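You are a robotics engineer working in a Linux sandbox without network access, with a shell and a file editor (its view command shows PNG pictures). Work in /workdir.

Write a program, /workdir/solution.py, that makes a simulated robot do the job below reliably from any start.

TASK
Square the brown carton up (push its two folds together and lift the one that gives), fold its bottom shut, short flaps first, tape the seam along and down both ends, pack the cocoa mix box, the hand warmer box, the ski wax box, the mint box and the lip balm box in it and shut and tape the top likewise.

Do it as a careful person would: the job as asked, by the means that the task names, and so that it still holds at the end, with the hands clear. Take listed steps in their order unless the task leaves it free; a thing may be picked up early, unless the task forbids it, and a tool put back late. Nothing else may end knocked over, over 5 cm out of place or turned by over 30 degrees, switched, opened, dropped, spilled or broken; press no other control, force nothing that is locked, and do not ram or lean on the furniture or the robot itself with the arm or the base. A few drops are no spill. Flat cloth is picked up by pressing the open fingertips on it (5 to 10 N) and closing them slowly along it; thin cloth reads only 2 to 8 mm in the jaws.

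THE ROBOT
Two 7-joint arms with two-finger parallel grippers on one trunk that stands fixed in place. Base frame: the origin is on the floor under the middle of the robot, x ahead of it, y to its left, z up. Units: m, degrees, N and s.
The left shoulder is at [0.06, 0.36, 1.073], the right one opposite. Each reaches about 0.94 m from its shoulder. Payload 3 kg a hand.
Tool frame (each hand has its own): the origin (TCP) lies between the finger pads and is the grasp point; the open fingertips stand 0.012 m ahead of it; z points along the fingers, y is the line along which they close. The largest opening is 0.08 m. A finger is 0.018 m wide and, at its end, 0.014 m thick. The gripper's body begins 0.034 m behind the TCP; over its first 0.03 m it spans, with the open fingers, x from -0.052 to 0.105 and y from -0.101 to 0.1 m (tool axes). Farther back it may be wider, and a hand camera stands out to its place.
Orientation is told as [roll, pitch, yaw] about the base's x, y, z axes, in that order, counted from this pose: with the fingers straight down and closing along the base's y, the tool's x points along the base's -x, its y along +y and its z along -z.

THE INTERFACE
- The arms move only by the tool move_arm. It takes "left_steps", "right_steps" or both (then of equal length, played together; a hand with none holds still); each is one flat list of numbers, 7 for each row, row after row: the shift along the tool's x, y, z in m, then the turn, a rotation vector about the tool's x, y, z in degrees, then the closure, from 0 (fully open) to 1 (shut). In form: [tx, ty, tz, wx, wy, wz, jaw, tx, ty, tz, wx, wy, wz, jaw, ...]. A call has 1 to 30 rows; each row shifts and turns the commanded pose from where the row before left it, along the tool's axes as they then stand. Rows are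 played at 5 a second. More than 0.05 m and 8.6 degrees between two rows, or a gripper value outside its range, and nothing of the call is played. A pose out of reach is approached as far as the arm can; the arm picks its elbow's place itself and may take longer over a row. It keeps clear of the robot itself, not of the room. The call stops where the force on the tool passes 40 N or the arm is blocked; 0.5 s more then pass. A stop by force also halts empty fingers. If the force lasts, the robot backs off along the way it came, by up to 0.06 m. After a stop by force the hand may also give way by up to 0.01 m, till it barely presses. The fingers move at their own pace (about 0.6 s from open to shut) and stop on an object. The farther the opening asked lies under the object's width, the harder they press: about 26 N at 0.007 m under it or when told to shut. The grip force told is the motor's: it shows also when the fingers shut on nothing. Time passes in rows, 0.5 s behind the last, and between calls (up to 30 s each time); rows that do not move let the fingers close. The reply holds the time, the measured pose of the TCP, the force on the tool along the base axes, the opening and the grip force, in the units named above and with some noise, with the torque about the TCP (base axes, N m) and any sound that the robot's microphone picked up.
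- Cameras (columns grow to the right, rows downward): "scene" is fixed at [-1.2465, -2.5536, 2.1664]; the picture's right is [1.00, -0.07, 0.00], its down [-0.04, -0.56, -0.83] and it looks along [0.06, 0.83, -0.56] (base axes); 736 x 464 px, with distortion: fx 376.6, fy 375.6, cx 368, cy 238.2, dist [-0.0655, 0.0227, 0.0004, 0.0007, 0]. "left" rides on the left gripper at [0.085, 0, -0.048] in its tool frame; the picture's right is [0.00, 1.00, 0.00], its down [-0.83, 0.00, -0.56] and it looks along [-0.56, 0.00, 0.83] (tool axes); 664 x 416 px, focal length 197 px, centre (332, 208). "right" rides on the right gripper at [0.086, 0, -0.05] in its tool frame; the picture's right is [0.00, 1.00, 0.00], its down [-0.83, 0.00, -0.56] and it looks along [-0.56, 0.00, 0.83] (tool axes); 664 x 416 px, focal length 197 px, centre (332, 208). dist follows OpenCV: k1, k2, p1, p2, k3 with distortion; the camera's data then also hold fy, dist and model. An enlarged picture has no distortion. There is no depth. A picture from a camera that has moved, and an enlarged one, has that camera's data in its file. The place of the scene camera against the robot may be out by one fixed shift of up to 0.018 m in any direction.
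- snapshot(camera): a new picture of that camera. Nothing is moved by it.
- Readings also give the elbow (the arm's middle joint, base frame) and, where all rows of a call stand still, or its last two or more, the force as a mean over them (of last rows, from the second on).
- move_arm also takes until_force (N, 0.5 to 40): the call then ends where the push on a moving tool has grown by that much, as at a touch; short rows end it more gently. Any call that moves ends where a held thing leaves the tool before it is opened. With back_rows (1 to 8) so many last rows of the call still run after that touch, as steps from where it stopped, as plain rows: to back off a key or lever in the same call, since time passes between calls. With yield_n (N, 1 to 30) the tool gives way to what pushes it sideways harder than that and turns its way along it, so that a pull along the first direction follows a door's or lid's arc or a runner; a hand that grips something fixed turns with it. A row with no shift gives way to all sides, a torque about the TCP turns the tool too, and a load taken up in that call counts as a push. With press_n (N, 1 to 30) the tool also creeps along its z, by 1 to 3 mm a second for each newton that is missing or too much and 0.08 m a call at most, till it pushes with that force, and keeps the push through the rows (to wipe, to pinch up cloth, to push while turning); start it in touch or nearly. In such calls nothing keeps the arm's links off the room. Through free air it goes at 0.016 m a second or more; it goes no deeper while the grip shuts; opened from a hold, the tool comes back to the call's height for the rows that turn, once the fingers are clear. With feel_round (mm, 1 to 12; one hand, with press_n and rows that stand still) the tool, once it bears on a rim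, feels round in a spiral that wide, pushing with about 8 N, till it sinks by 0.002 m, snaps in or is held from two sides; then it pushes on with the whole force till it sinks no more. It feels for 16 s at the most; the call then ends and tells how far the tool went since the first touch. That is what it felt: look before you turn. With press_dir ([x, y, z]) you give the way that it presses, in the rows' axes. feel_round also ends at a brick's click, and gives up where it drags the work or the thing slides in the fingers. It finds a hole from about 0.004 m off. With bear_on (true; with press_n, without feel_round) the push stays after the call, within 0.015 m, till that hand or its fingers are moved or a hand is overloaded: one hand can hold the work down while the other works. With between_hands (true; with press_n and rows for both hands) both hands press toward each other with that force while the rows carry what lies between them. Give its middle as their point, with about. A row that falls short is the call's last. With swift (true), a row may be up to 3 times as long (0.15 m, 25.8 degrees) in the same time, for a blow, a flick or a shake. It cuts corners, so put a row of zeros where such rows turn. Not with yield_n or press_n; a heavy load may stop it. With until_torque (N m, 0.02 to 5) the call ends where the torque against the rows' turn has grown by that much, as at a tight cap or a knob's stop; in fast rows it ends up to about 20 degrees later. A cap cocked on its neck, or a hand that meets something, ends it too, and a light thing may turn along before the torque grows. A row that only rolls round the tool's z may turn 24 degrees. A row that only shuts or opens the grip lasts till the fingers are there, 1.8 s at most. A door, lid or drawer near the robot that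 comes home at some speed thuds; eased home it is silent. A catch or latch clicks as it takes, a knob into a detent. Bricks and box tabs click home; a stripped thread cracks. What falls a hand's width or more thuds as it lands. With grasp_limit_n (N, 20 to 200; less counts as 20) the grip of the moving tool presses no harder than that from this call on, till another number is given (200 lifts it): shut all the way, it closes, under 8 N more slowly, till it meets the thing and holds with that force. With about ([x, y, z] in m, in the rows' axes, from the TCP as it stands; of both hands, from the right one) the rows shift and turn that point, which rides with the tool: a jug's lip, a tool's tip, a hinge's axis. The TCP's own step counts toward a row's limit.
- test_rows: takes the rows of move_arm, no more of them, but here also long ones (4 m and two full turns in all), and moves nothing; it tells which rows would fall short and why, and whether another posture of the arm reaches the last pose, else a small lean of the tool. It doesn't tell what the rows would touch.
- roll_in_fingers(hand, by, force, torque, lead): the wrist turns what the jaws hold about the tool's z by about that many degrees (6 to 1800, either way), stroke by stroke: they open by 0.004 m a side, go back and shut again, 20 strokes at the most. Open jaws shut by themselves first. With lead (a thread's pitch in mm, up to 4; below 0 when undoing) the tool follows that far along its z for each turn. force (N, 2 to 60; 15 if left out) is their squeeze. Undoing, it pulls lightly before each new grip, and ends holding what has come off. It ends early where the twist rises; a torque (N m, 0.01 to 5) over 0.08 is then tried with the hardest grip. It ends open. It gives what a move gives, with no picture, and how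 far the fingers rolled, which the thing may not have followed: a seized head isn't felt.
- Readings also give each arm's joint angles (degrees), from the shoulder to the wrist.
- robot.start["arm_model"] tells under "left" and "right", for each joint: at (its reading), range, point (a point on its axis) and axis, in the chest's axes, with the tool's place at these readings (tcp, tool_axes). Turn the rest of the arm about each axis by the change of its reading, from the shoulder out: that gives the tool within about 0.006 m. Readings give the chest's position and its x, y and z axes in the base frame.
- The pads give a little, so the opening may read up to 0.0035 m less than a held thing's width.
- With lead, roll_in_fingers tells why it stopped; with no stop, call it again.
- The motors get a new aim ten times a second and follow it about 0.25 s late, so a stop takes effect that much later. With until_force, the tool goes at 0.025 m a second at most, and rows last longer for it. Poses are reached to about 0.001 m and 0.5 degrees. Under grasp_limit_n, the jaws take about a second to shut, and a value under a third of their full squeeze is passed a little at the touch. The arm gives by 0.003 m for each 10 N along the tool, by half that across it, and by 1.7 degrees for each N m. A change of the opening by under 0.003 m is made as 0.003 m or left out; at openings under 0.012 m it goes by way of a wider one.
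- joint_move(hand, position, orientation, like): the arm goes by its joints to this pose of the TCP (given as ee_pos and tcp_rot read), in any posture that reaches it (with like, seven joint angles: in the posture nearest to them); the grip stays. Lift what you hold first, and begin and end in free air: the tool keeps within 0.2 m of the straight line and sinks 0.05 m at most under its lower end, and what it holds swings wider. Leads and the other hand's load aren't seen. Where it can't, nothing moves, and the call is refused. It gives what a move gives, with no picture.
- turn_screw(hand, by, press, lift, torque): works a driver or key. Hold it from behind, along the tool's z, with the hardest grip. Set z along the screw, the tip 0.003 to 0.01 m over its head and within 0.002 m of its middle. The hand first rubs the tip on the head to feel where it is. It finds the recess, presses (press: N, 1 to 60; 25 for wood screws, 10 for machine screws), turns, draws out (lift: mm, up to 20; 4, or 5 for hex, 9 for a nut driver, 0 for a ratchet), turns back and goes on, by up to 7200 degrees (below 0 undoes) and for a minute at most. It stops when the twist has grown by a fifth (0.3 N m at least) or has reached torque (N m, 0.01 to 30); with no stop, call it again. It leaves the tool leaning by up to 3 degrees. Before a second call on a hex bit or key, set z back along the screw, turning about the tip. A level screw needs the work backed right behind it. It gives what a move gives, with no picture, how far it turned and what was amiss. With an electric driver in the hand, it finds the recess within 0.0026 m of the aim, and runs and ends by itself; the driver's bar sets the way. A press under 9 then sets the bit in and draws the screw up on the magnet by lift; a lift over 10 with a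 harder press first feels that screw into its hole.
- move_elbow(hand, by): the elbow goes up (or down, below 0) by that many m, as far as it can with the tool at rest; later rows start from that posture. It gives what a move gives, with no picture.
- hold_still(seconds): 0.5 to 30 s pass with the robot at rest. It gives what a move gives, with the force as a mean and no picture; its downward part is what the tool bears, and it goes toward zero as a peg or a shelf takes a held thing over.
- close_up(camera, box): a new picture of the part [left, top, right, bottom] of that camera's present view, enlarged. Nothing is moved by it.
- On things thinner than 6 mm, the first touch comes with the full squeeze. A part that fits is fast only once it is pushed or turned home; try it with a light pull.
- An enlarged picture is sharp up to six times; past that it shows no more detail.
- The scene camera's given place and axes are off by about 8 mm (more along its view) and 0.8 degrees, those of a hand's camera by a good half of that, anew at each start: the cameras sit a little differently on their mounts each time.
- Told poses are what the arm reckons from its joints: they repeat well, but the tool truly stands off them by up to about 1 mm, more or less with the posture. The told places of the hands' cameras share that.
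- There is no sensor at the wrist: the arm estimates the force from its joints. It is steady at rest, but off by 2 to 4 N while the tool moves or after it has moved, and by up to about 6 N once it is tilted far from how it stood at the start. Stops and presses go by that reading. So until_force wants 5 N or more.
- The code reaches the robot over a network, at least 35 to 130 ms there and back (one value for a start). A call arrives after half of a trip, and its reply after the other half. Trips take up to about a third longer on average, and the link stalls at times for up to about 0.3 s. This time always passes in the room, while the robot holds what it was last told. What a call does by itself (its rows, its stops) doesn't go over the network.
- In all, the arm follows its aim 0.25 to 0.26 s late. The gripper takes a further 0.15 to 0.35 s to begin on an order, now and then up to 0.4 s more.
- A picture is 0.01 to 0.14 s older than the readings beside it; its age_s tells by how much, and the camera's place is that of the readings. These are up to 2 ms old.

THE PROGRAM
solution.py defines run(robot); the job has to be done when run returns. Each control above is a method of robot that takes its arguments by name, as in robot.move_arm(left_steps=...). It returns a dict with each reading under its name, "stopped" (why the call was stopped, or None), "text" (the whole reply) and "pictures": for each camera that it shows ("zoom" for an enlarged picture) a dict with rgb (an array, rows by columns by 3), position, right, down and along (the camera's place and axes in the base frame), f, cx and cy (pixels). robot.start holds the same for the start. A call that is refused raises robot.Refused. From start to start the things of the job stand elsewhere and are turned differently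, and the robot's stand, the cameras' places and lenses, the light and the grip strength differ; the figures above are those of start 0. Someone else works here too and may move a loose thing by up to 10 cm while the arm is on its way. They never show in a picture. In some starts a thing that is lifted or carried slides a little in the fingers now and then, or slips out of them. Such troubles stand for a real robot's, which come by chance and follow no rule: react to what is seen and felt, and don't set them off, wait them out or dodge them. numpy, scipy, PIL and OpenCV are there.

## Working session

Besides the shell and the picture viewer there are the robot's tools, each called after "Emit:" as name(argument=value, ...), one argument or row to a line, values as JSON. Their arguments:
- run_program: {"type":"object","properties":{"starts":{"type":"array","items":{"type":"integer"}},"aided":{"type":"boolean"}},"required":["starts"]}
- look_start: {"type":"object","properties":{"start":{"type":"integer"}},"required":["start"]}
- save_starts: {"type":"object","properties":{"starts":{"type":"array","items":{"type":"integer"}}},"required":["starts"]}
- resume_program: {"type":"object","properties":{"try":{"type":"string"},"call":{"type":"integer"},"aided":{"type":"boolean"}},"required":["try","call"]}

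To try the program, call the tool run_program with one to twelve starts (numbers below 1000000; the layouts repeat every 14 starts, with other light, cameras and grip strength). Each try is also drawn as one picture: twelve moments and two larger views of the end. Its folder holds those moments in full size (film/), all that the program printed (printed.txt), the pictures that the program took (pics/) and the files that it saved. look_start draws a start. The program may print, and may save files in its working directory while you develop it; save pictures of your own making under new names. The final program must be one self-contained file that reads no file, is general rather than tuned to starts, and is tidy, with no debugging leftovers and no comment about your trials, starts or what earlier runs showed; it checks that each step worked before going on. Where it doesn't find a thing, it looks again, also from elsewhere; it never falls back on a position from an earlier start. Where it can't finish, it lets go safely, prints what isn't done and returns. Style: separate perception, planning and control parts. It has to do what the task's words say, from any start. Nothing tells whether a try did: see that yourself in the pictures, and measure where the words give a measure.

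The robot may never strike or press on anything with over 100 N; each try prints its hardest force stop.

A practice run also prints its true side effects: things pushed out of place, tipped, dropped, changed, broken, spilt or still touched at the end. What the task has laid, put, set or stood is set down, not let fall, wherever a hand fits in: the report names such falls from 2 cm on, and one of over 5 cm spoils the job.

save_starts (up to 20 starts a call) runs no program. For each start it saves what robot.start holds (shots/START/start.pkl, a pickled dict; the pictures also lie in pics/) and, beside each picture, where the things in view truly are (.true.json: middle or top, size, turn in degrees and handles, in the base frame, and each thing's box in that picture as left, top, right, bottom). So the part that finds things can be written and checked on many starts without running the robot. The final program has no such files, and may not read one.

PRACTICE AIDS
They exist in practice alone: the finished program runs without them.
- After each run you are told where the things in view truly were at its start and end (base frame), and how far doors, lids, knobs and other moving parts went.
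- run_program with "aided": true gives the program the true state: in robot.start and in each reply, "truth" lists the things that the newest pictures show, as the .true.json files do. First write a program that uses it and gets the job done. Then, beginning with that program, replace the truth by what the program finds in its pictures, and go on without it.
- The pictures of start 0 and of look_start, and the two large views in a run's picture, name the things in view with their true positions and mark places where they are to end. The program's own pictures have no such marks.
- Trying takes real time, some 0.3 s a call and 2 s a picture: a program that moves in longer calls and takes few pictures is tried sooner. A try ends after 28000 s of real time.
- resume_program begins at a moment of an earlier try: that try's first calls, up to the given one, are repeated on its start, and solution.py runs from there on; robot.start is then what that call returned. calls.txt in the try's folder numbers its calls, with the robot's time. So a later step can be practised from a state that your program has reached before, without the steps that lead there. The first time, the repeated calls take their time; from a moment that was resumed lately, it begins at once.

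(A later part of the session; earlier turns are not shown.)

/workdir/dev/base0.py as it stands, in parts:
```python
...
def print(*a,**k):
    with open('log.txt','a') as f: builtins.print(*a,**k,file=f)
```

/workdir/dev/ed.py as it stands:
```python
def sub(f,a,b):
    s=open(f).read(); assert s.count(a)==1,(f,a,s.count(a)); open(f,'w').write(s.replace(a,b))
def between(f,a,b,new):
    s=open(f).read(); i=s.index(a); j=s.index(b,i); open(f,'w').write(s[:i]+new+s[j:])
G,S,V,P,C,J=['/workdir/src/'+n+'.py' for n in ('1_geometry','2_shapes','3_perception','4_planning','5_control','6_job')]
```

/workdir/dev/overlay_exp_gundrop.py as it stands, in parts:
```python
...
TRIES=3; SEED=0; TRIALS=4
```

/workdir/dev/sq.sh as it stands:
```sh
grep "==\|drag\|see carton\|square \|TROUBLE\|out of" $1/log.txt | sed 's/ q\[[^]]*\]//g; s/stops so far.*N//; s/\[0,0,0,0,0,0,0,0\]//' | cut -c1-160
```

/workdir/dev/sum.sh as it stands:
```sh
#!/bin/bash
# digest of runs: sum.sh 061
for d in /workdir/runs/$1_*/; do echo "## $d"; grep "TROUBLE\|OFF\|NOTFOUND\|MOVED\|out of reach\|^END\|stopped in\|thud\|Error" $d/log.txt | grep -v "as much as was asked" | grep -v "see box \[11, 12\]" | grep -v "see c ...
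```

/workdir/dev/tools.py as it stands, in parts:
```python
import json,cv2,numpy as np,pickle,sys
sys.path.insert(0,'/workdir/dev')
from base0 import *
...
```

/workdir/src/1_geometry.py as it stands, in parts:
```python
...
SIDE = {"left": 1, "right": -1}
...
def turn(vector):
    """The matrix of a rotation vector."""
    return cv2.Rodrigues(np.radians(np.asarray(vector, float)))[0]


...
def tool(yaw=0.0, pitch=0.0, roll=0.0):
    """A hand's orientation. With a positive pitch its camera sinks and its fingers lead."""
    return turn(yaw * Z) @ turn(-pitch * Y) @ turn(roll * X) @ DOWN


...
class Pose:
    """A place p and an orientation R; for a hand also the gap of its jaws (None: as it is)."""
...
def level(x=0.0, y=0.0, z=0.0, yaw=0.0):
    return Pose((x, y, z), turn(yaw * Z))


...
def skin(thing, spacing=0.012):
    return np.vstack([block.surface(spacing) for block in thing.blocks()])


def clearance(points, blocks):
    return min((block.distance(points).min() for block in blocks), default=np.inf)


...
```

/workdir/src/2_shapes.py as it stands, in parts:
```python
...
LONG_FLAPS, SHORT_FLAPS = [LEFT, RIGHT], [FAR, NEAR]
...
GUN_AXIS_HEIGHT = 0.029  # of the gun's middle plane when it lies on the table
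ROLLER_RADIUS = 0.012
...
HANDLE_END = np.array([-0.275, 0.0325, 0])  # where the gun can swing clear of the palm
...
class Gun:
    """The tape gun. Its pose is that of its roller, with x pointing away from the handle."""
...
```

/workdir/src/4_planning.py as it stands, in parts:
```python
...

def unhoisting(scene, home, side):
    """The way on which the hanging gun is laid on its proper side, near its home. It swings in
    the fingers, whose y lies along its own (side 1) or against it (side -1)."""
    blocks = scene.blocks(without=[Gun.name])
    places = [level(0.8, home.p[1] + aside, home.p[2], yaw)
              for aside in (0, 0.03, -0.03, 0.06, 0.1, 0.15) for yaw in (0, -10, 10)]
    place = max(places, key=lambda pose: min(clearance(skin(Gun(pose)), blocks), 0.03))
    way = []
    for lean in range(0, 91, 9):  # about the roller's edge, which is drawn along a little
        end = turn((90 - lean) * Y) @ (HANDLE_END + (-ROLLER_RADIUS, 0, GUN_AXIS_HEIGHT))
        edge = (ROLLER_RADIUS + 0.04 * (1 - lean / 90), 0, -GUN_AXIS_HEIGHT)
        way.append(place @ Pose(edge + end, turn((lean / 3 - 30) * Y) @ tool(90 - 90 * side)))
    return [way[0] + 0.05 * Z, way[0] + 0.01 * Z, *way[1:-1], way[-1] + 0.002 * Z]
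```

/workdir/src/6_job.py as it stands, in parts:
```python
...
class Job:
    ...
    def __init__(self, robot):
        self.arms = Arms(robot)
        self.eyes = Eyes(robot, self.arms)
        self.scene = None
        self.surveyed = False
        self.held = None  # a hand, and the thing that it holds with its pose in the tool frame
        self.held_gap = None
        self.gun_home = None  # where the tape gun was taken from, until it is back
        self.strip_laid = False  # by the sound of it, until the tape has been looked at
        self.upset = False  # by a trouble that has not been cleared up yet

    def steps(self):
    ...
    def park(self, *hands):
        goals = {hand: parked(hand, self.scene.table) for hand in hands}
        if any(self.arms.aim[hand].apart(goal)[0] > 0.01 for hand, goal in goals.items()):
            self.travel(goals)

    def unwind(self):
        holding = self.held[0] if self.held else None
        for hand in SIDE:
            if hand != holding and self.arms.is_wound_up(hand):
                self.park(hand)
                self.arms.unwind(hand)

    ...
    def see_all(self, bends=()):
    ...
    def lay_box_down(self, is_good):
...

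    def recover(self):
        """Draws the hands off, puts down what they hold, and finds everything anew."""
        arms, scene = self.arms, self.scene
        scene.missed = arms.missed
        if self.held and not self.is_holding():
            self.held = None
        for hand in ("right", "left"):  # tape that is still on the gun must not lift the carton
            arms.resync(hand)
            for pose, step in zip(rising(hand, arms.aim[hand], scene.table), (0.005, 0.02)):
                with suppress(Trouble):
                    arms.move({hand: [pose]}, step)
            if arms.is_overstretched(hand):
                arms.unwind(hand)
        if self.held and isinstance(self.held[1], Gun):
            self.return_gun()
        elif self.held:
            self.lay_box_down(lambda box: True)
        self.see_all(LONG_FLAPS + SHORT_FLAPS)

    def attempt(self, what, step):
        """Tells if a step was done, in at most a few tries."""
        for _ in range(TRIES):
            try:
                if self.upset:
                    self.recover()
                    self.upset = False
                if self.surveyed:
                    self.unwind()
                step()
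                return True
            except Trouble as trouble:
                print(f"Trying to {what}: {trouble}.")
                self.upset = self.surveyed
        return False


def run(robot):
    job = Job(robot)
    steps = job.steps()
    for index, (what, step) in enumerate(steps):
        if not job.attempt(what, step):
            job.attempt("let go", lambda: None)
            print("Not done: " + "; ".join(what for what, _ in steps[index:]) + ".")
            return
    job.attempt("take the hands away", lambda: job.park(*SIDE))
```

```bash
cd /workdir; dev/sum.sh 075 170
```

```text
## /workdir/runs/075_start15/
   see held [166]: tape gun[801,-100,959] yaw169.5 tilt90 ag0.75 moved[1,-2,3][0,-1,-1] OFF[1,3,-1]-18 fl0  
   see held [390]: tape gun[801,-101,886] yaw179.1 tilt89 ag0.72 moved[0,-2,5][0,-1,-1] OFF[2,3,0]-7 fl0  
   see carton [425]: standing[675,-55,740] yaw-8.8 skew0.4 [83,85,90,90,90,90,90,90] ag0.97 MOVED 0.013 6  
END call 434 t 988.8 real 1488 cpu 40
## /workdir/runs/075_start16/
   see held [153]: tape gun[793,-96,958] yaw178.8 tilt89 ag0.73 moved[0,-2,2][0,-1,-1] OFF[1,0,-1]5 fl0  
   see box [285]: ski wax box[619,-28,761] yaw-166.7 tilt0 ag0.97 OFF[-4,1,0]0 fl0  
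   see carton [407]: standing[663,-57,740] yaw-14.2 skew-0.0 [82,81,89,82,90,90,90,90] ag0.76 OFF[-4,2,0]0 fl8  
   see gun [417]: tape gun[969,-546,769] yaw-10.7 tilt0 ag0.78 OFF[3,2,0]0 fl0  
END call 418 t 946.1 real 1409 cpu 34
## /workdir/runs/075_start17/
  150 t338.1 lay_strip>travel r[730,-328,1180]F[4,0,2]w0 q[-49,23,43,97,65,74,69] bB86 fB86 [683,11,866]166/90 heard: thud stopped in row 21 (right hand): the held thing 
TROUBLE tape the bottom stopped in row 21 (right hand): the held thing left the tool; the commanded pose is now the measured one
   see gun [158, 159]: tape gun[647,-452,777] yaw168.5 tilt4 ag0.77 MOVED 0.239 176 OFF[-7,0,1]-1 fl0  
   see box [158, 159]: mint box[661,-511,752] yaw-86.5 tilt0 ag0.94 MOVED 0.009 4  
   see gun [162]: tape gun[652,-454,769] yaw168.4 tilt6 ag0.94 MOVED 0.010 6 OFF[-2,0,-7]0 fl0  
   see gun [172, 173]: tape gun[614,-441,769] yaw167.1 tilt2 ag0.84 OFF[-4,4,-9]-1 fl0  
   see gun [175]: tape gun[616,-441,765] yaw167.5 tilt2 ag0.93 OFF[-2,4,-13]-1 fl0  
  183 t417.9 swing_gun_over>grip r[528,-364,776]F[-1,-1,2]w55 q[-25,25,20,140,-28,18,-151] bB40 fB40 lB86 rB86 [682,10,866]166/90 heard: thud
   see gun [189, 190]: None  NOTFOUND 
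   see gun [192, 193]: None  NOTFOUND 
   see gun [195, 196]: None 4s NOTFOUND 
   see gun [198, 199]: None 5s NOTFOUND 
   see gun [201, 202]: None 6s NOTFOUND 
TROUBLE tape the bottom the tape gun is not seen
   see carton [204, 205]: standing[664,-65,740] yaw-14.7 skew-0.1 [40,41,89,71,0,0,0,0] ag0.77 OFF[1,-1,0]-1 fl16  
   see gun [207, 208]: None  NOTFOUND 
   see gun [210, 211]: None  NOTFOUND 
   see gun [213, 214]: None 4s NOTFOUND 
   see gun [216, 217]: None 5s NOTFOUND 
   see gun [219, 220]: None 6s NOTFOUND 
TROUBLE recover the tape gun is not seen
   see carton [222, 223]: standing[664,-65,740] yaw-14.7 skew0.0 [40,41,90,72,0,0,0,0] ag0.81 OFF[1,-1,0]-1 fl15  
   see gun [225, 226]: None  NOTFOUND 
   see gun [228, 229]: None  NOTFOUND 
   see gun [231, 232]: None 5s NOTFOUND 
   see gun [234, 235]: None 5s NOTFOUND 
   see gun [237, 238]: None 6s NOTFOUND 
TROUBLE recover the tape gun is not seen
   see gun [243, 244]: None  NOTFOUND 
   see gun [246, 247]: None  NOTFOUND 
   see gun [249, 250]: None 4s NOTFOUND 
   see gun [252, 253]: None 5s NOTFOUND 
   see gun [255, 256]: None 6s NOTFOUND 
TROUBLE recover the tape gun is not seen
   see carton [258, 259]: standing[664,-65,740] yaw-14.5 skew-0.0 [40,41,90,72,0,0,0,0] ag0.80 OFF[1,-1,0]-0 fl15  
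   see gun [261, 262]: None  NOTFOUND 
   see gun [264, 265]: None  NOTFOUND 
   see gun [267, 268]: None 4s NOTFOUND 
   see gun [270, 271]: None 6s NOTFOUND 
   see gun [273, 274]: None 6s NOTFOUND 
TROUBLE recover the tape gun is not seen
   see gun [279, 280]: None  NOTFOUND 
   see gun [282, 283]: None  NOTFOUND 
   see gun [285, 286]: None 5s NOTFOUND 
   see gun [288, 289]: None 5s NOTFOUND 
   see gun [291, 292]: None 6s NOTFOUND 
TROUBLE recover the tape gun is not seen
   see carton [294, 295]: standing[664,-65,740] yaw-14.8 skew-0.1 [40,41,90,65,0,0,0,0] ag0.76 OFF[1,-1,0]-1 fl22  
   see gun [297, 298]: None  NOTFOUND 
   see gun [300, 301]: None  NOTFOUND 
   see gun [303, 304]: None 4s NOTFOUND 
   see gun [306, 307]: None 5s NOTFOUND 
   see gun [309, 310]: None 6s NOTFOUND 
TROUBLE recover the tape gun is not seen
   see gun [315, 316]: None  NOTFOUND 
   see gun [318, 319]: None  NOTFOUND 
   see gun [321, 322]: None 4s NOTFOUND 
   see gun [324, 325]: None 5s NOTFOUND 
   see gun [327, 328]: None 6s NOTFOUND 
TROUBLE recover the tape gun is not seen
   see carton [330, 331]: standing[663,-65,740] yaw-14.7 skew0.3 [40,41,89,67,0,0,0,0] ag0.81 OFF[0,0,0]-0 fl20  
   see gun [333, 334]: None  NOTFOUND 
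   see gun [336, 337]: None  NOTFOUND 
   see gun [339, 340]: None 4s NOTFOUND 
   see gun [342, 343]: None 5s NOTFOUND 
   see gun [345, 346]: None 6s NOTFOUND 
TROUBLE recover the tape gun is not seen
END call 346 t 753.0 real 1041 cpu 239
## /workdir/runs/075_start18/
   see gun [140]: tape gun[914,-616,769] yaw-13.8 tilt0 ag0.81 OFF[5,1,0]0 fl0  
   see held [152]: tape gun[796,-98,959] yaw-173.6 tilt88 ag0.78 moved[-1,-2,4][-1,-2,-1] OFF[2,4,1]-3 fl0  
   see carton [187]: standing[671,-53,740] yaw-9.2 skew0.7 [84,88,90,81,0,0,0,0] ag0.74 MOVED 0.012 6 3s 
   see gun [195]: tape gun[919,-615,769] yaw-13.3 tilt0 ag0.80 OFF[5,-1,0]-0 fl0  
   see box [239]: cocoa mix box[867,311,758] yaw89.3 tilt0 ag0.98 MOVED 0.052 0  
TROUBLE pack the cocoa mix box the cocoa mix box cannot be handled where it lies
   see box [246, 247]: cocoa mix box[868,310,758] yaw83.9 tilt0 ag0.93 OFF[0,0,0]-5 fl0  
   see box [292]: hand warmer box[696,-83,812] yaw11.4 tilt4 ag0.77 MOVED 0.011 4 OFF[-3,0,11]-1 fl0  
   see carton [370, 371]: standing[659,-61,740] yaw-15.4 skew-0.6 [80,37,83,79,90,90,90,90] ag0.81 OFF[0,3,0]-0 fl41  
   see gun [381]: tape gun[919,-615,769] yaw-13.4 tilt0 ag0.81 OFF[5,-1,0]-0 fl0  
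   see held [393]: tape gun[798,-102,884] yaw178.8 tilt89 ag0.84 moved[1,-1,4][-1,-2,0] OFF[2,4,1]-4 fl0  
   see gun [433]: tape gun[923,-614,769] yaw-12.8 tilt0 ag0.80 OFF[6,1,0]0 fl0  
END call 434 t 972.7 real 1465 cpu 51
## /workdir/runs/075_start19/
   see box [278]: ski wax box[611,-33,761] yaw-166.2 tilt0 ag0.96 OFF[-5,-2,0]-0 fl0  
   see held [363]: tape gun[789,-104,887] yaw-172.4 tilt88 ag0.81 moved[0,-2,7][-1,-3,-1] OFF[1,0,1]6 fl0  
END call 403 t 913.4 real 1388 cpu 37
## /workdir/runs/075_start20/
   see carton [119, 120]: standing[667,-65,740] yaw-15.2 skew-1.1 [40,39,88,85,0,0,0,0] ag0.72 MOVED 0.008 0  
   see gun [130]: tape gun[859,-466,769] yaw5.5 tilt0 ag0.81 OFF[3,3,0]1 fl0  
   see held [142]: tape gun[806,-106,960] yaw-179.5 tilt89 ag0.74 moved[-1,-2,4][0,-1,0] OFF[1,1,0]-8 fl0  
   see box [295]: mint box[627,-31,787] yaw-168.5 tilt0 ag0.93 MOVED 0.009 0  
   see gun [403]: tape gun[861,-473,769] yaw2.8 tilt0 ag0.74 MOVED 0.009 3 OFF[4,4,0]1 fl0  
END call 404 t 912.0 real 1379 cpu 45
```

```bash
cd /workdir; sed -i 's/| grep -v "as much as was asked"/| grep -v "as much as was asked" | grep -v "see \\(held\\|gun\\).*tape gun.* ag0.[7-9][0-9] \\(moved[^ ]* \\)\\?OFF"/; s/| cut -c1-${2:-210}; done/| cut -c1-${2:-210} | head -${3:-16}; done/' dev/sum.sh; sed -n '/^  147 /,/^  186 /p' runs/075_start17/log.txt | grep -v "see box.*ag0.9[0-9]  $" | sed 's/stops so far.*N//; s/\[0,0,0,0,0,0,0,0\]//; s/approached as far as the arm can//; s/ [bflr]B[0-9]*//g; s/ \[68[0-9],[0-9]*,866[^ ]*//' | cut -c1-230; ls runs/075_start17/film
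```

```text
  147 t330.4 is_holding>wait  
  148 t331.9 take_gun>take_hold r[719,-421,807]F[0,1,-4]w22 q[-16,38,10,111,-13,18,2] 
  149 t332.6 tape>lay_strip l[591,-46,934]F[-2,0,14]w54 q[41,24,-8,116,-76,10,93] 
  150 t338.1 lay_strip>travel r[730,-328,1180]F[4,0,2]w0 q[-49,23,43,97,65,74,69] heard: thud stopped in row 21 (right hand): the held thing left the tool; the commanded pose is now the measured one
TROUBLE tape the bottom stopped in row 21 (right hand): the held thing left the tool; the commanded pose is now the measured one
== recover (call 150)
  151 t339.1 is_holding>wait 
  152 t340.4 _logged_recover>recover l[592,-46,955]F[-2,1,3]w55 q[40,21,-6,117,-71,11,87]
  153 t342.0 _logged_recover>recover l[591,-46,1043]F[2,0,-1]w55 q[35,12,1,119,-52,17,67]
  154 t346.4 search>travel l[616,114,1091]F[-1,1,-2]w80 q[12,10,8,103,12,68,9] r[572,-223,1091]F[0,0,2]w80 q[-38,-6,48,120,19,65,9]
   see carton [155, 156]: standing[664,-65,740] yaw-14.7 skew0.0 [40,40,90,87,0,0,0,0] ag0.80  
  157 t349.7 park>travel l[560,280,1080]F[-2,-1,0]w80 q[6,-7,2,126,0,62,9] r[560,-400,1079]F[0,1,1]w80 q[-47,-11,40,127,8,62,-11]
   see gun [158, 159]: tape gun[647,-452,777] yaw168.5 tilt4 ag0.77 MOVED 0.239 176 OFF[-7,0,1]-1 fl0  
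   see box [158, 159]: cocoa mix box[813,322,758] yaw-2.7 tilt0 ag0.88  
   see box [158, 159]: mint box[661,-511,752] yaw-86.5 tilt0 ag0.94 MOVED 0.009 4  
  160 t353.5 unwind>unwind r[560,-401,1079]F[0,2,0]w80 q[-8,-8,3,127,1,61,-5]
== tape the bottom (call 160, t 353.5)
  161 t357.4 approach>travel r[762,-415,888]F[0,0,2]w27 q[-12,40,9,89,-7,53,-90]
   see gun [162]: tape gun[652,-454,769] yaw168.4 tilt6 ag0.94 MOVED 0.010 6 OFF[-2,0,-7]0 fl0  
  163 t363.5 approach_gun>approach r[768,-417,888]F[-1,-1,2]w27 q[-12,41,9,87,-7,53,-91]
  164 t372.1 drag_gun>drag r[767,-417,812]F[-1,2,4]w27 q[-12,48,8,86,-8,47,-90]
  165 t373.8 drag_gun>drag r[767,-416,810]F[-2,2,13]w27 q[-11,48,8,86,-8,46,-90]
  166 t376.6 drag_gun>drag r[728,-402,810]F[6,0,13]w27 q[-12,42,9,99,-9,40,-88]
  167 t378.3 drag_gun>drag r[726,-402,893]F[-1,1,0]w27 q[-12,33,10,100,-7,48,-89]
  168 t382.3 search>travel l[616,112,1090]F[0,0,0]w80 q[12,11,9,102,12,69,10] r[573,-225,1091]F[1,0,1]w80 q[-1,-4,11,120,15,64,12]
   see carton [169, 170]: standing[665,-65,740] yaw-14.9 skew-0.1 [40,40,90,88,0,0,0,0] ag0.77  
  171 t384.9 park>travel l[561,280,1079]F[1,1,-2]w80 q[6,-7,3,126,0,61,8] r[560,-400,1080]F[0,1,1]w80 q[-8,-8,3,127,1,61,-5]
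   see gun [172, 173]: tape gun[614,-441,769] yaw167.1 tilt2 ag0.84 OFF[-4,4,-9]-1 fl0  
   see box [172, 173]: cocoa mix box[813,323,758] yaw-1.4 tilt0 ag0.88  
  174 t391.3 approach>travel r[887,-472,847]F[0,0,2]w55 q[-17,62,16,61,-26,40,-162]
   see gun [175]: tape gun[616,-441,765] yaw167.5 tilt2 ag0.93 OFF[-2,4,-13]-1 fl0  
  176 t392.2 approach_gun>approach r[891,-470,853]F[0,1,1]w55 q[-18,63,18,60,-25,40,-163]
  177 t394.4 ready_gun>swing_gun_over r[890,-470,774]F[0,1,2]w55 q[-16,73,16,54,-26,36,-163]
  178 t396.8 swing_gun_over>grip r[890,-470,774]F[0,2,2]w22 q[-16,73,16,54,-26,36,-163]
  179 t402.1 ready_gun>swing_gun_over r[781,-425,1098]F[1,-1,-4]w22 q[-27,22,26,93,-17,48,-162]
  180 t404.6 swing_gun_over>travel r[886,-428,1076]F[1,1,-2]w22 q[-20,41,23,71,-24,43,-162]
  181 t411.2 ready_gun>swing_gun_over r[656,-388,965]F[2,1,-2]w22 q[-32,12,29,126,-15,29,-162]
  182 t415.9 ready_gun>swing_gun_over r[529,-365,776]F[-12,-2,10]w22 q[-25,25,20,140,-27,19,-152]
  183 t417.9 swing_gun_over>grip r[528,-364,776]F[-1,-1,2]w55 q[-25,25,20,140,-28,18,-151] heard: thud
  184 t419.6 ready_gun>swing_gun_over r[532,-366,853]F[2,0,0]w55 q[-33,13,30,142,-14,28,-160]
  185 t425.9 search>travel l[618,113,1089]F[0,1,0]w80 q[12,11,9,102,12,69,10] r[573,-225,1090]F[0,0,1]w80 q[-23,-4,34,120,17,65,10]
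   see carton [186, 187]: standing[663,-65,740] yaw-14.6 skew-0.1 [40,41,88,85,0,0,0,0] ag0.80  
  188 t428.5 park>travel l[559,280,1081]F[0,0,0]w80 q[6,-7,3,125,1,62,9] r[559,-400,1081]F[0,1,0]w80 q[-34,-10,28,127,5,61,-8]
   see gun [189, 190]: None  NOTFOUND 
  191 t432.9 search>travel l[616,112,1090]F[-1,1,-1]w80 q[12,10,9,102,12,68,10] r[572,-224,1090]F[-1,0,1]w80 q[-25,-5,35,120,17,65,10]
   see gun [192, 193]: None  NOTFOUND 
  194 t437.6 search>travel l[580,300,1070]F[0,-1,0]w80 q[5,-4,2,124,0,60,6] r[579,-420,1070]F[-1,0,2]w80 q[-31,-5,24,124,2,61,-8]
   see gun [195, 196]: None 4s NOTFOUND 
  197 t444.5 search>travel l[720,241,1069]F[0,2,-1]w80 q[6,22,6,89,-2,69,-38] r[720,-360,1069]F[-1,1,0]w80 q[-28,23,33,92,-13,69,-42]
   see gun [198, 199]: None 5s NOTFOUND 
  200 t452.1 search>travel l[760,139,1072]F[0,0,1]w80 q[8,37,14,66,-8,78,-79] r[760,-260,1070]F[0,0,2]w80 q[-20,35,39,76,-22,77,-80]
   see gun [201, 202]: None 6s NOTFOUND 
TROUBLE tape the bottom the tape gun is not seen
== recover (call 202)
  203 t462.4 search>travel l[616,113,1090]F[0,0,0]w80 q[13,10,8,103,11,69,10] r[571,-225,1090]F[2,0,2]w80 q[-25,-5,35,121,17,64,10]
   see carton [204, 205]: standing[664,-65,740] yaw-14.7 skew-0.1 [40,41,89,71,0,0,0,0] ag0.77 OFF[1,-1,0]-1 fl16  
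  206 t465.8 park>travel l[560,280,1079]F[0,-1,-1]w80 q[7,-7,2,126,1,61,8] r[559,-400,1080]F[0,2,0]w80 q[-35,-9,29,126,5,62,-9]
   see gun [207, 208]: None  NOTFOUND 
  209 t470.3 search>travel l[617,112,1090]F[-1,0,0]w80 q[13,11,8,102,12,69,10] r[574,-223,1090]F[0,-1,2]w80 q[-26,-4,36,120,17,65,11]
   see gun [210, 211]: None  NOTFOUND 
  212 t475.2 search>travel l[580,300,1070]F[0,0,-2]w80 q[5,-4,1,123,0,61,6] r[579,-420,1070]F[-1,0,0]w80 q[-32,-4,25,124,2,61,-8]
   see gun [213, 214]: None 4s NOTFOUND 
  215 t482.1 search>travel l[720,240,1070]F[0,1,-1]w80 q[6,22,5,89,-2,69,-38] r[720,-360,1071]F[0,1,1]w80 q[-28,23,34,92,-14,70,-42]
   see gun [216, 217]: None 5s NOTFOUND 
  218 t490.0 search>travel l[760,140,1070]F[-1,1,-2]w80 q[8,37,14,66,-8,78,-79] r[760,-260,1070]F[0,0,1]w80 q[-20,35,40,77,-22,76,-80]
   see gun [219, 220]: None 6s NOTFOUND 
TROUBLE recover the tape gun is not seen
== recover (call 220)
  221 t499.8 search>travel l[618,112,1091]F[-1,2,-1]w80 q[13,11,8,102,12,69,9] r[573,-224,1090]F[1,1,2]w80 q[-27,-5,37,121,17,64,10]
   see carton [222, 223]: standing[664,-65,740] yaw-14.7 skew0.0 [40,41,90,72,0,0,0,0] ag0.81 OFF[1,-1,0]-1 fl15  
  224 t503.1 park>travel l[559,280,1081]F[0,0,0]w80 q[7,-8,2,126,0,62,9] r[560,-400,1080]F[0,1,1]w80 q[-33,-9,27,126,5,62,-8]
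   see gun [225, 226]: None  NOTFOUND 
  227 t507.8 search>travel l[617,112,1090]F[-1,0,-1]w80 q[13,11,8,102,12,69,9] r[574,-224,1090]F[0,-1,0]w80 q[-28,-4,38,120,17,65,10]
   see gun [228, 229]: None  NOTFOUND 
  230 t512.7 search>travel l[581,300,1070]F[1,-1,-2]w80 q[6,-4,1,123,0,60,6] r[579,-420,1071]F[0,-1,0]w80 q[-34,-5,27,123,2,61,-8]
   see gun [231, 232]: None 5s NOTFOUND 
  233 t520.6 search>travel l[720,240,1070]F[0,1,-2]w80 q[6,22,5,89,-2,70,-39] r[720,-360,1069]F[-1,0,2]w80 q[-30,23,36,92,-14,69,-41]
   see gun [234, 235]: None 5s NOTFOUND 
  236 t528.5 search>travel l[760,140,1070]F[1,1,0]w80 q[9,37,14,66,-8,78,-79] r[760,-260,1072]F[-1,0,2]w80 q[-21,36,41,76,-23,77,-80]
   see gun [237, 238]: None 6s NOTFOUND 
TROUBLE recover the tape gun is not seen
== recover (call 238)
  239 t538.4 search>travel l[616,113,1090]F[-1,1,0]w80 q[13,10,8,102,12,69,9] r[572,-224,1090]F[2,0,1]w80 q[-29,-5,39,120,17,65,10]
   see carton [240, 241]: standing[665,-65,740] yaw-14.8 skew-0.2 [40,41,90,86,0,0,0,0] ag0.77  
  242 t541.8 park>travel l[559,280,1082]F[1,-1,-1]w80 q[7,-8,2,126,0,62,9] r[560,-400,1079]F[1,0,1]w80 q[-35,-9,29,126,5,62,-9]
   see gun [243, 244]: None  NOTFOUND 
  245 t546.3 search>travel l[618,112,1089]F[0,0,-1]w80 q[13,11,8,102,12,69,9] r[573,-224,1091]F[0,-2,2]w80 q[-30,-5,40,120,17,64,10]
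   see gun [246, 247]: None  NOTFOUND 
  248 t551.2 search>travel l[580,300,1070]F[-1,-1,0]w80 q[6,-4,1,124,0,60,6] r[579,-421,1070]F[0,2,1]w80 q[-36,-5,29,124,3,61,-8]
   see gun [249, 250]: None 4s NOTFOUND 
  251 t558.3 search>travel l[720,240,1069]F[-1,-1,0]w80 q[9,22,2,88,-1,70,-39] r[719,-359,1069]F[0,0,0]w80 q[-31,24,37,91,-16,70,-41]
   see gun [252, 253]: None 5s NOTFOUND 
  254 t566.5 search>travel l[760,140,1070]F[0,1,0]w80 q[11,37,10,66,-6,78,-80] r[760,-260,1072]F[-1,0,1]w80 q[-22,36,43,76,-24,77,-80]
   see gun [255, 256]: None 6s NOTFOUND 
TROUBLE recover the tape gun is not seen
== recover (call 256)
  257 t576.9 search>travel l[617,113,1090]F[1,-1,0]w80 q[16,10,5,103,13,68,9] r[573,-225,1090]F[1,0,2]w80 q[-28,-5,38,121,18,64,10]
   see carton [258, 259]: standing[664,-65,740] yaw-14.5 skew-0.0 [40,41,90,72,0,0,0,0] ag0.80 OFF[1,-1,0]-0 fl15  
  260 t580.4 park>travel l[560,280,1080]F[1,0,0]w80 q[10,-7,-1,126,0,61,9] r[561,-401,1080]F[0,1,0]w80 q[-38,-10,32,126,6,62,-9]
   see gun [261, 262]: None  NOTFOUND 
  263 t585.0 search>travel l[616,111,1090]F[0,1,-2]w80 q[16,11,5,102,12,69,9] r[573,-224,1091]F[1,0,1]w80 q[-29,-5,39,120,17,65,10]
   see gun [264, 265]: None  NOTFOUND 
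  266 t589.9 search>travel l[580,301,1069]F[-1,-1,0]w80 q[8,-4,-2,124,0,60,7] r[580,-420,1070]F[-1,2,1]w80 q[-36,-4,28,123,2,61,-8]
   see gun [267, 268]: None 4s NOTFOUND 
  269 t597.0 search>travel l[721,240,1069]F[0,1,0]w80 q[8,22,3,88,-1,70,-39] r[720,-361,1070]F[0,-1,1]w80 q[-32,24,38,92,-15,70,-41]
   see gun [270, 271]: None 6s NOTFOUND 
  272 t605.2 search>travel l[759,140,1071]F[-2,1,0]w80 q[10,36,11,67,-7,78,-80] r[760,-260,1070]F[1,0,0]w80 q[-22,36,43,76,-25,77,-79]
   see gun [273, 274]: None 6s NOTFOUND 
TROUBLE recover the tape gun is not seen
== recover (call 274)
  275 t615.3 search>travel l[617,112,1090]F[-1,0,0]w80 q[15,10,6,103,12,68,9] r[573,-224,1091]F[1,0,1]w80 q[-32,-5,42,120,18,65,10]
   see carton [276, 277]: standing[664,-65,740] yaw-14.7 skew0.3 [40,41,89,85,0,0,0,0] ag0.82  
  278 t618.7 park>travel l[560,280,1080]F[-1,0,-1]w80 q[9,-7,0,126,0,62,9] r[560,-400,1080]F[1,2,2]w80 q[-41,-10,35,127,6,62,-9]
   see gun [279, 280]: None  NOTFOUND 
  281 t623.4 search>travel l[618,113,1090]F[-1,2,-1]w80 q[15,11,6,102,12,69,9] r[572,-224,1090]F[0,-1,2]w80 q[-31,-5,41,120,18,65,10]
   see gun [282, 283]: None  NOTFOUND 
  284 t628.1 search>travel l[581,300,1071]F[-2,1,0]w80 q[8,-4,-1,123,0,61,6] r[580,-420,1070]F[0,1,2]w80 q[-38,-5,30,124,3,60,-9]
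   see gun [285, 286]: None 5s NOTFOUND 
  287 t635.3 search>travel l[720,241,1070]F[-1,1,-1]w80 q[10,22,0,89,0,69,-39] r[720,-360,1069]F[-1,0,2]w80 q[-32,24,39,91,-16,70,-40]
   see gun [288, 289]: None 5s NOTFOUND 
  290 t642.6 search>travel l[759,140,1071]F[1,0,0]w80 q[12,36,9,66,-6,78,-80] r[760,-260,1071]F[-1,0,1]w80 q[-23,37,44,76,-25,77,-79]
   see gun [291, 292]: None 6s NOTFOUND 
TROUBLE recover the tape gun is not seen
== recover (call 292)
  293 t652.9 search>travel l[616,112,1090]F[-1,2,-2]w80 q[18,10,3,103,13,68,9] r[572,-224,1091]F[1,0,1]w80 q[-32,-5,42,120,18,65,10]
   see carton [294, 295]: standing[664,-65,740] yaw-14.8 skew-0.1 [40,41,90,65,0,0,0,0] ag0.76 OFF[1,-1,0]-1 fl22  
  296 t656.3 park>travel l[561,280,1080]F[0,0,-1]w80 q[12,-7,-2,126,0,62,9] r[560,-400,1080]F[0,1,1]w80 q[-42,-10,36,127,7,62,-10]
   see gun [297, 298]: None  NOTFOUND 
  299 t660.6 search>travel l[617,112,1089]F[0,1,-2]w80 q[17,11,4,102,13,69,9] r[572,-224,1090]F[1,-2,2]w80 q[-32,-5,42,120,18,65,10]
   see gun [300, 301]: None  NOTFOUND 
  302 t665.4 search>travel l[580,300,1071]F[2,0,-1]w80 q[10,-4,-3,123,0,61,7] r[580,-421,1070]F[0,2,0]w80 q[-39,-4,31,123,3,61,-9]
   see gun [303, 304]: None 4s NOTFOUND 
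  305 t672.2 search>travel l[720,240,1071]F[-2,-1,-1]w80 q[9,22,1,89,0,70,-39] r[720,-360,1071]F[-1,0,1]w80 q[-34,25,41,91,-17,70,-40]
   see gun [306, 307]: None 5s NOTFOUND 
  308 t679.3 search>travel l[759,140,1070]F[-1,1,1]w80 q[13,36,7,67,-4,77,-81] r[760,-260,1070]F[0,1,1]w80 q[-24,37,46,76,-27,78,-78]
   see gun [309, 310]: None 6s NOTFOUND 
TROUBLE recover the tape gun is not seen
== recover (call 310)
  311 t689.0 search>travel l[618,113,1090]F[-1,0,0]w80 q[19,10,2,103,13,68,8] r[573,-225,1090]F[2,0,2]w80 q[-35,-5,44,120,18,64,9]
   see carton [312, 313]: standing[663,-65,740] yaw-14.6 skew0.2 [40,41,89,84,0,0,0,0] ag0.81  
  314 t692.4 park>travel l[560,280,1080]F[0,-1,-1]w80 q[13,-7,-4,126,0,62,9] r[560,-400,1080]F[1,2,1]w80 q[-44,-10,38,126,7,62,-10]
   see gun [315, 316]: None  NOTFOUND 
  317 t696.9 search>travel l[616,112,1089]F[0,-1,0]w80 q[18,10,2,103,13,69,9] r[571,-224,1091]F[1,0,2]w80 q[-34,-6,44,121,19,64,9]
   see gun [318, 319]: None  NOTFOUND 
  320 t701.7 search>travel l[580,301,1071]F[0,0,0]w80 q[11,-4,-4,123,0,61,7] r[580,-420,1070]F[2,2,1]w80 q[-41,-4,34,123,3,61,-8]
   see gun [321, 322]: None 4s NOTFOUND 
  323 t708.6 search>travel l[720,241,1070]F[0,1,0]w80 q[10,22,0,89,0,70,-39] r[720,-360,1070]F[-1,0,1]w80 q[-34,25,42,91,-18,70,-39]
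   see gun [324, 325]: None 5s NOTFOUND 
  326 t715.8 search>travel l[760,140,1070]F[1,1,-1]w80 q[13,36,6,66,-4,78,-81] r[760,-260,1071]F[-1,1,1]w80 q[-26,38,49,76,-28,78,-78]
   see gun [327, 328]: None 6s NOTFOUND 
TROUBLE recover the tape gun is not seen
== recover (call 328)
  329 t725.7 search>travel l[615,112,1090]F[0,2,-2]w80 q[20,10,1,103,14,68,8] r[571,-224,1091]F[1,-2,2]w80 q[-36,-6,45,121,18,65,10]
   see carton [330, 331]: standing[663,-65,740] yaw-14.7 skew0.3 [40,41,89,67,0,0,0,0] ag0.81 OFF[0,0,0]-0 fl20  
  332 t729.1 park>travel l[560,280,1080]F[-1,1,0]w80 q[14,-7,-5,126,-1,61,10] r[560,-400,1080]F[0,2,1]w80 q[-45,-10,39,126,7,62,-10]
   see gun [333, 334]: None  NOTFOUND 
  335 t733.4 search>travel l[616,112,1090]F[0,1,-1]w80 q[19,10,1,103,13,69,9] r[572,-223,1090]F[0,0,1]w80 q[-36,-5,46,120,18,65,10]
   see gun [336, 337]: None  NOTFOUND 
  338 t738.4 search>travel l[580,300,1070]F[0,1,0]w80 q[12,-4,-5,123,0,61,7] r[580,-421,1070]F[-1,0,2]w80 q[-47,-5,40,124,4,60,-10]
   see gun [339, 340]: None 4s NOTFOUND 
  341 t745.0 search>travel l[720,240,1070]F[0,0,-1]w80 q[11,22,-1,89,1,69,-40] r[720,-359,1070]F[0,0,2]w80 q[-36,26,44,92,-19,70,-39]
   see gun [342, 343]: None 5s NOTFOUND 
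  344 t753.0 search>travel l[760,140,1070]F[-2,0,0]w80 q[14,36,6,66,-4,78,-81] r[760,-260,1070]F[1,0,0]w80 q[-26,39,49,76,-29,78,-77]
   see gun [345, 346]: None 6s NOTFOUND 
TROUBLE recover the tape gun is not seen
END call 346 t 753.0 real 1041 cpu 239
00_0s.png
01_44s.png
02_75s.png
03_100s.png
04_126s.png
05_169s.png
06_228s.png
07_288s.png
08_363s.png
09_462s.png
10_615s.png
11_753s.png
```

```bash
cd /workdir; cat > /tmp/e.py <<'E'
import sys; sys.path.insert(0,'/workdir/dev')
from ed import *
s=open(P).read(); i=s.index('def unhoisting'); open(P,'w').write(s[:i]+'''def unhoisting(scene, home, side):
    """The way on which the hanging gun is swung away from the robot and laid on its proper side,
    near its home. It turns stiffly in the fingers, whose y lies along its own or, with side -1,
    against it."""
    blocks, fingers = scene.blocks(without=[Gun.name]), tool(90 - 90 * side)
    places = [level(0.82, home.p[1] + aside, home.p[2], yaw)
              for aside in (0, 0.03, -0.03, 0.06, 0.1, 0.15) for yaw in (0, -10, 10)]
    place = max(places, key=lambda pose: min(clearance(skin(Gun(pose)), blocks), 0.03))
    way = []
    for lean in range(9, 91, 9):  # about the roller's edge, which is drawn along a little
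        end = turn((90 - lean) * Y) @ (HANDLE_END + (-ROLLER_RADIUS, 0, GUN_AXIS_HEIGHT))
        edge = (ROLLER_RADIUS + 0.02 * (1 - lean / 90), 0, -GUN_AXIS_HEIGHT)
        way.append(Pose(edge + end, turn(0.5 * (lean - 90) * Y) @ fingers))
    backswing = Pose(way[0].p + (-0.12, 0, 0.055), turn(15 * Y) @ fingers)
    way = [backswing, way[0] + 0.055 * Z, way[0] + 0.01 * Z, *way[1:-1], way[-1] + 0.002 * Z]
    return [place @ pose for pose in way]


''')
sub(J,'''    def recover(self):
        """Draws the hands off, puts down what they hold, and finds everything anew."""
''','''    def draw_off(self):
        """Takes the hands off the work, and puts down what they hold."""
''')
sub(J,'''            self.lay_box_down(lambda box: True)
        self.see_all(LONG_FLAPS + SHORT_FLAPS)
''','''            self.lay_box_down(lambda box: True)

    def recover(self):
        self.draw_off()
        self.see_all(LONG_FLAPS + SHORT_FLAPS)
''')
between(J,'    def attempt(self','def run(','''    def attempt(self, what, step):
        """Tells if a step was done, in at most a few tries."""
        for tries in range(TRIES):
            try:
                if self.surveyed:
                    if tries:
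                        self.recover()
                    self.unwind()
                step()
                return True
            except Trouble as trouble:
                print(f"Trying to {what}: {trouble}.")
        return False

    def give_up(self):
        for _ in range(TRIES if self.scene else 0):
            with suppress(Trouble):
                self.draw_off()
                self.park(*SIDE)
                return


''')
sub(J,'job.attempt("let go", lambda: None)','job.give_up()')
sub(J,'''        self.upset = False  # by a trouble that has not been cleared up yet
''','')
E
python3 /tmp/e.py; cat dev/overlay_exp_gundrop.py dev/drop.sh; grep -h -B1 "held thing left" runs/0[4-7]*/log.txt | grep "^ *[0-9].*held thing" | cut -c1-70 | sort -u | head -20
```

```text
def exp_drop(s):
    arms=s.arms
    rng=np.random.default_rng(int(s.scene.gun.pose.p[0]*1e6)+SEED)
    for trial in range(TRIALS):
        if not s.attempt('take',lambda:(s.ready_gun(),s.centre(),s.park('left'),s.take_gun())): break
        arms.resync('right')
        P=transit(s.scene,arms.aim,{'right':arms.twist('right')},{'right':s.gun_hand(GUN_READY)},s.held[1])['right']
        a,b=[s.gun_hand(k) for k in to_far_wall()[:2]]
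        P+=[P[-1].toward(a,k/8) for k in range(1,9)]+[a.toward(b,k/3) for k in range(1,4)]
        k=int(rng.uniform(0.2,0.97)*len(P))
        log('PROBE drop',trial,k,len(P))
        with suppress(Trouble): arms.move({'right':P[:max(k-20,1)]},0.036,8); arms.move({'right':P[max(k-20,1):k]+[p.with_gap(0.06) for p in P[k:k+3]]},0.036,8)
        arms.wait(1); s.eyes.look(*SIDE); log('PROBE lies',TT('red tape gun'))
        s.upset=True
        def back():
            try: s.return_gun()
            except Trouble as t: log('TROUBLE',t); raise
        ok=s.attempt('return',back); log('PROBE result',ok,TT('red tape gun'))
        if not ok: break
    raise SystemExit
Job.tape=exp_drop
TRIES=3; SEED=0; TRIALS=4
#!/bin/bash
for d in /workdir/runs/$1*; do echo $d; grep "PROBE\|TROUBLE\|Error\|swing_gun\|drag_gun\|see gun.*\(OFF\|MOVED\)\|NOTF" $d/log.txt | sed 's/ q\[[^]]*\]//g' | sed "s/'name': 'red tape gun', //; s/'size.*'yaw/'yaw/; s/'box.*//; s/'foot_top.*//; s/ [bflr][BT]-*[0-9]*//g; s/ l wall[0-9]*//" | cut -c1-${2:-150} | head -${3:-70}; done
  108 t184.9 exp_carry>travel r[730,-515,814]F[-2,-2,-1]w0 q[-18,40,5,
  150 t338.1 lay_strip>travel r[730,-328,1180]F[4,0,2]w0 q[-49,23,43,9
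  152 t342.9 tape_far_wall>guide r[852,-103,1086]F[-2,0,-8]w0 q[6,47,2
  264 t584.3 approach>travel l[668,121,968]F[0,1,2]w37 fT-73 l wall88 
  282 t612.3 take_box>take_hold r[570,-366,809]F[-1,-1,-1]w39 q[19,23,
  31 t53.0 attempt>exp_carry r[718,-489,807]F[2,2,-1]w0 q[-4,39,-7,109
  31 t66.7 take_box>take_hold l[848,304,822]F[0,0,-2]w48 q[10,66,0,54,
  32 t67.4 lay_box_down>travel l[814,325,826]F[1,-2,0]w25  [717,17,742
  33 t68.3 take_box>take_hold l[847,305,821]F[1,0,-2]w47 q[6,66,8,54,-
  348 t775.5 tape>travel r[726,-428,950]F[-1,-4,-1]w0 q[-7,27,-7,103,5
  413 t906.2 return_gun>travel r[725,-443,930]F[0,-2,2]w0 q[-24,29,12,
  477 t1040.5 return_gun>travel r[725,-481,868]F[1,-3,0]w0 q[-45,40,35
  48 t87.7 take_box>take_hold l[783,203,813]F[0,-1,-1]w38  [717,17,742
  502 t1076.3 tape_far_wall>guide r[782,-242,1087]F[1,-4,0]w0 q[-5,30,
  524 t1121.0 return_gun>travel r[757,-539,840]F[0,0,-1]w0 q[-24,43,10
```

```bash
cd /workdir; wc -l src/*.py; ls dev | head -80; ls runs | tail -12; cat dev/build.sh
```

```text
   160 src/1_geometry.py
   213 src/2_shapes.py
   478 src/3_perception.py
   725 src/4_planning.py
   122 src/5_control.py
   667 src/6_job.py
  2365 total
base0.py
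build.sh
drop.sh
dv.py
ed.py
kin.py
last.sh
lay.py
m.py
mock.py
mounts.pkl
overlay_check.py
overlay_exp.py
overlay_exp_gundrop.py
overlay_log.py
overlay_truth.py
overlay_zoom.py
p1.py
p2.py
p3.py
p4.py
p5.py
p6.py
p7.py
plan_test.py
pt.py
pv.py
q.py
r.py
resume.py
scenes.pkl
scenes.py
show.sh
sq.sh
steps.py
sum.sh
t1.py
t2.py
t3.py
t4.py
t5.py
t6.py
t7.py
tools.py
truth.py
070_start26
071_start13
071_start4
072_start13
073_start13
074_start13
075_start15
075_start16
075_start17
075_start18
075_start19
075_start20
#!/bin/bash
# build.sh [overlay ...]
cd /workdir; cat src/[1-6]_*.py > solution.py
for o in "$@"; do cat dev/overlay_$o.py >> solution.py; done
python3 -m py_compile solution.py && wc -l solution.py
```

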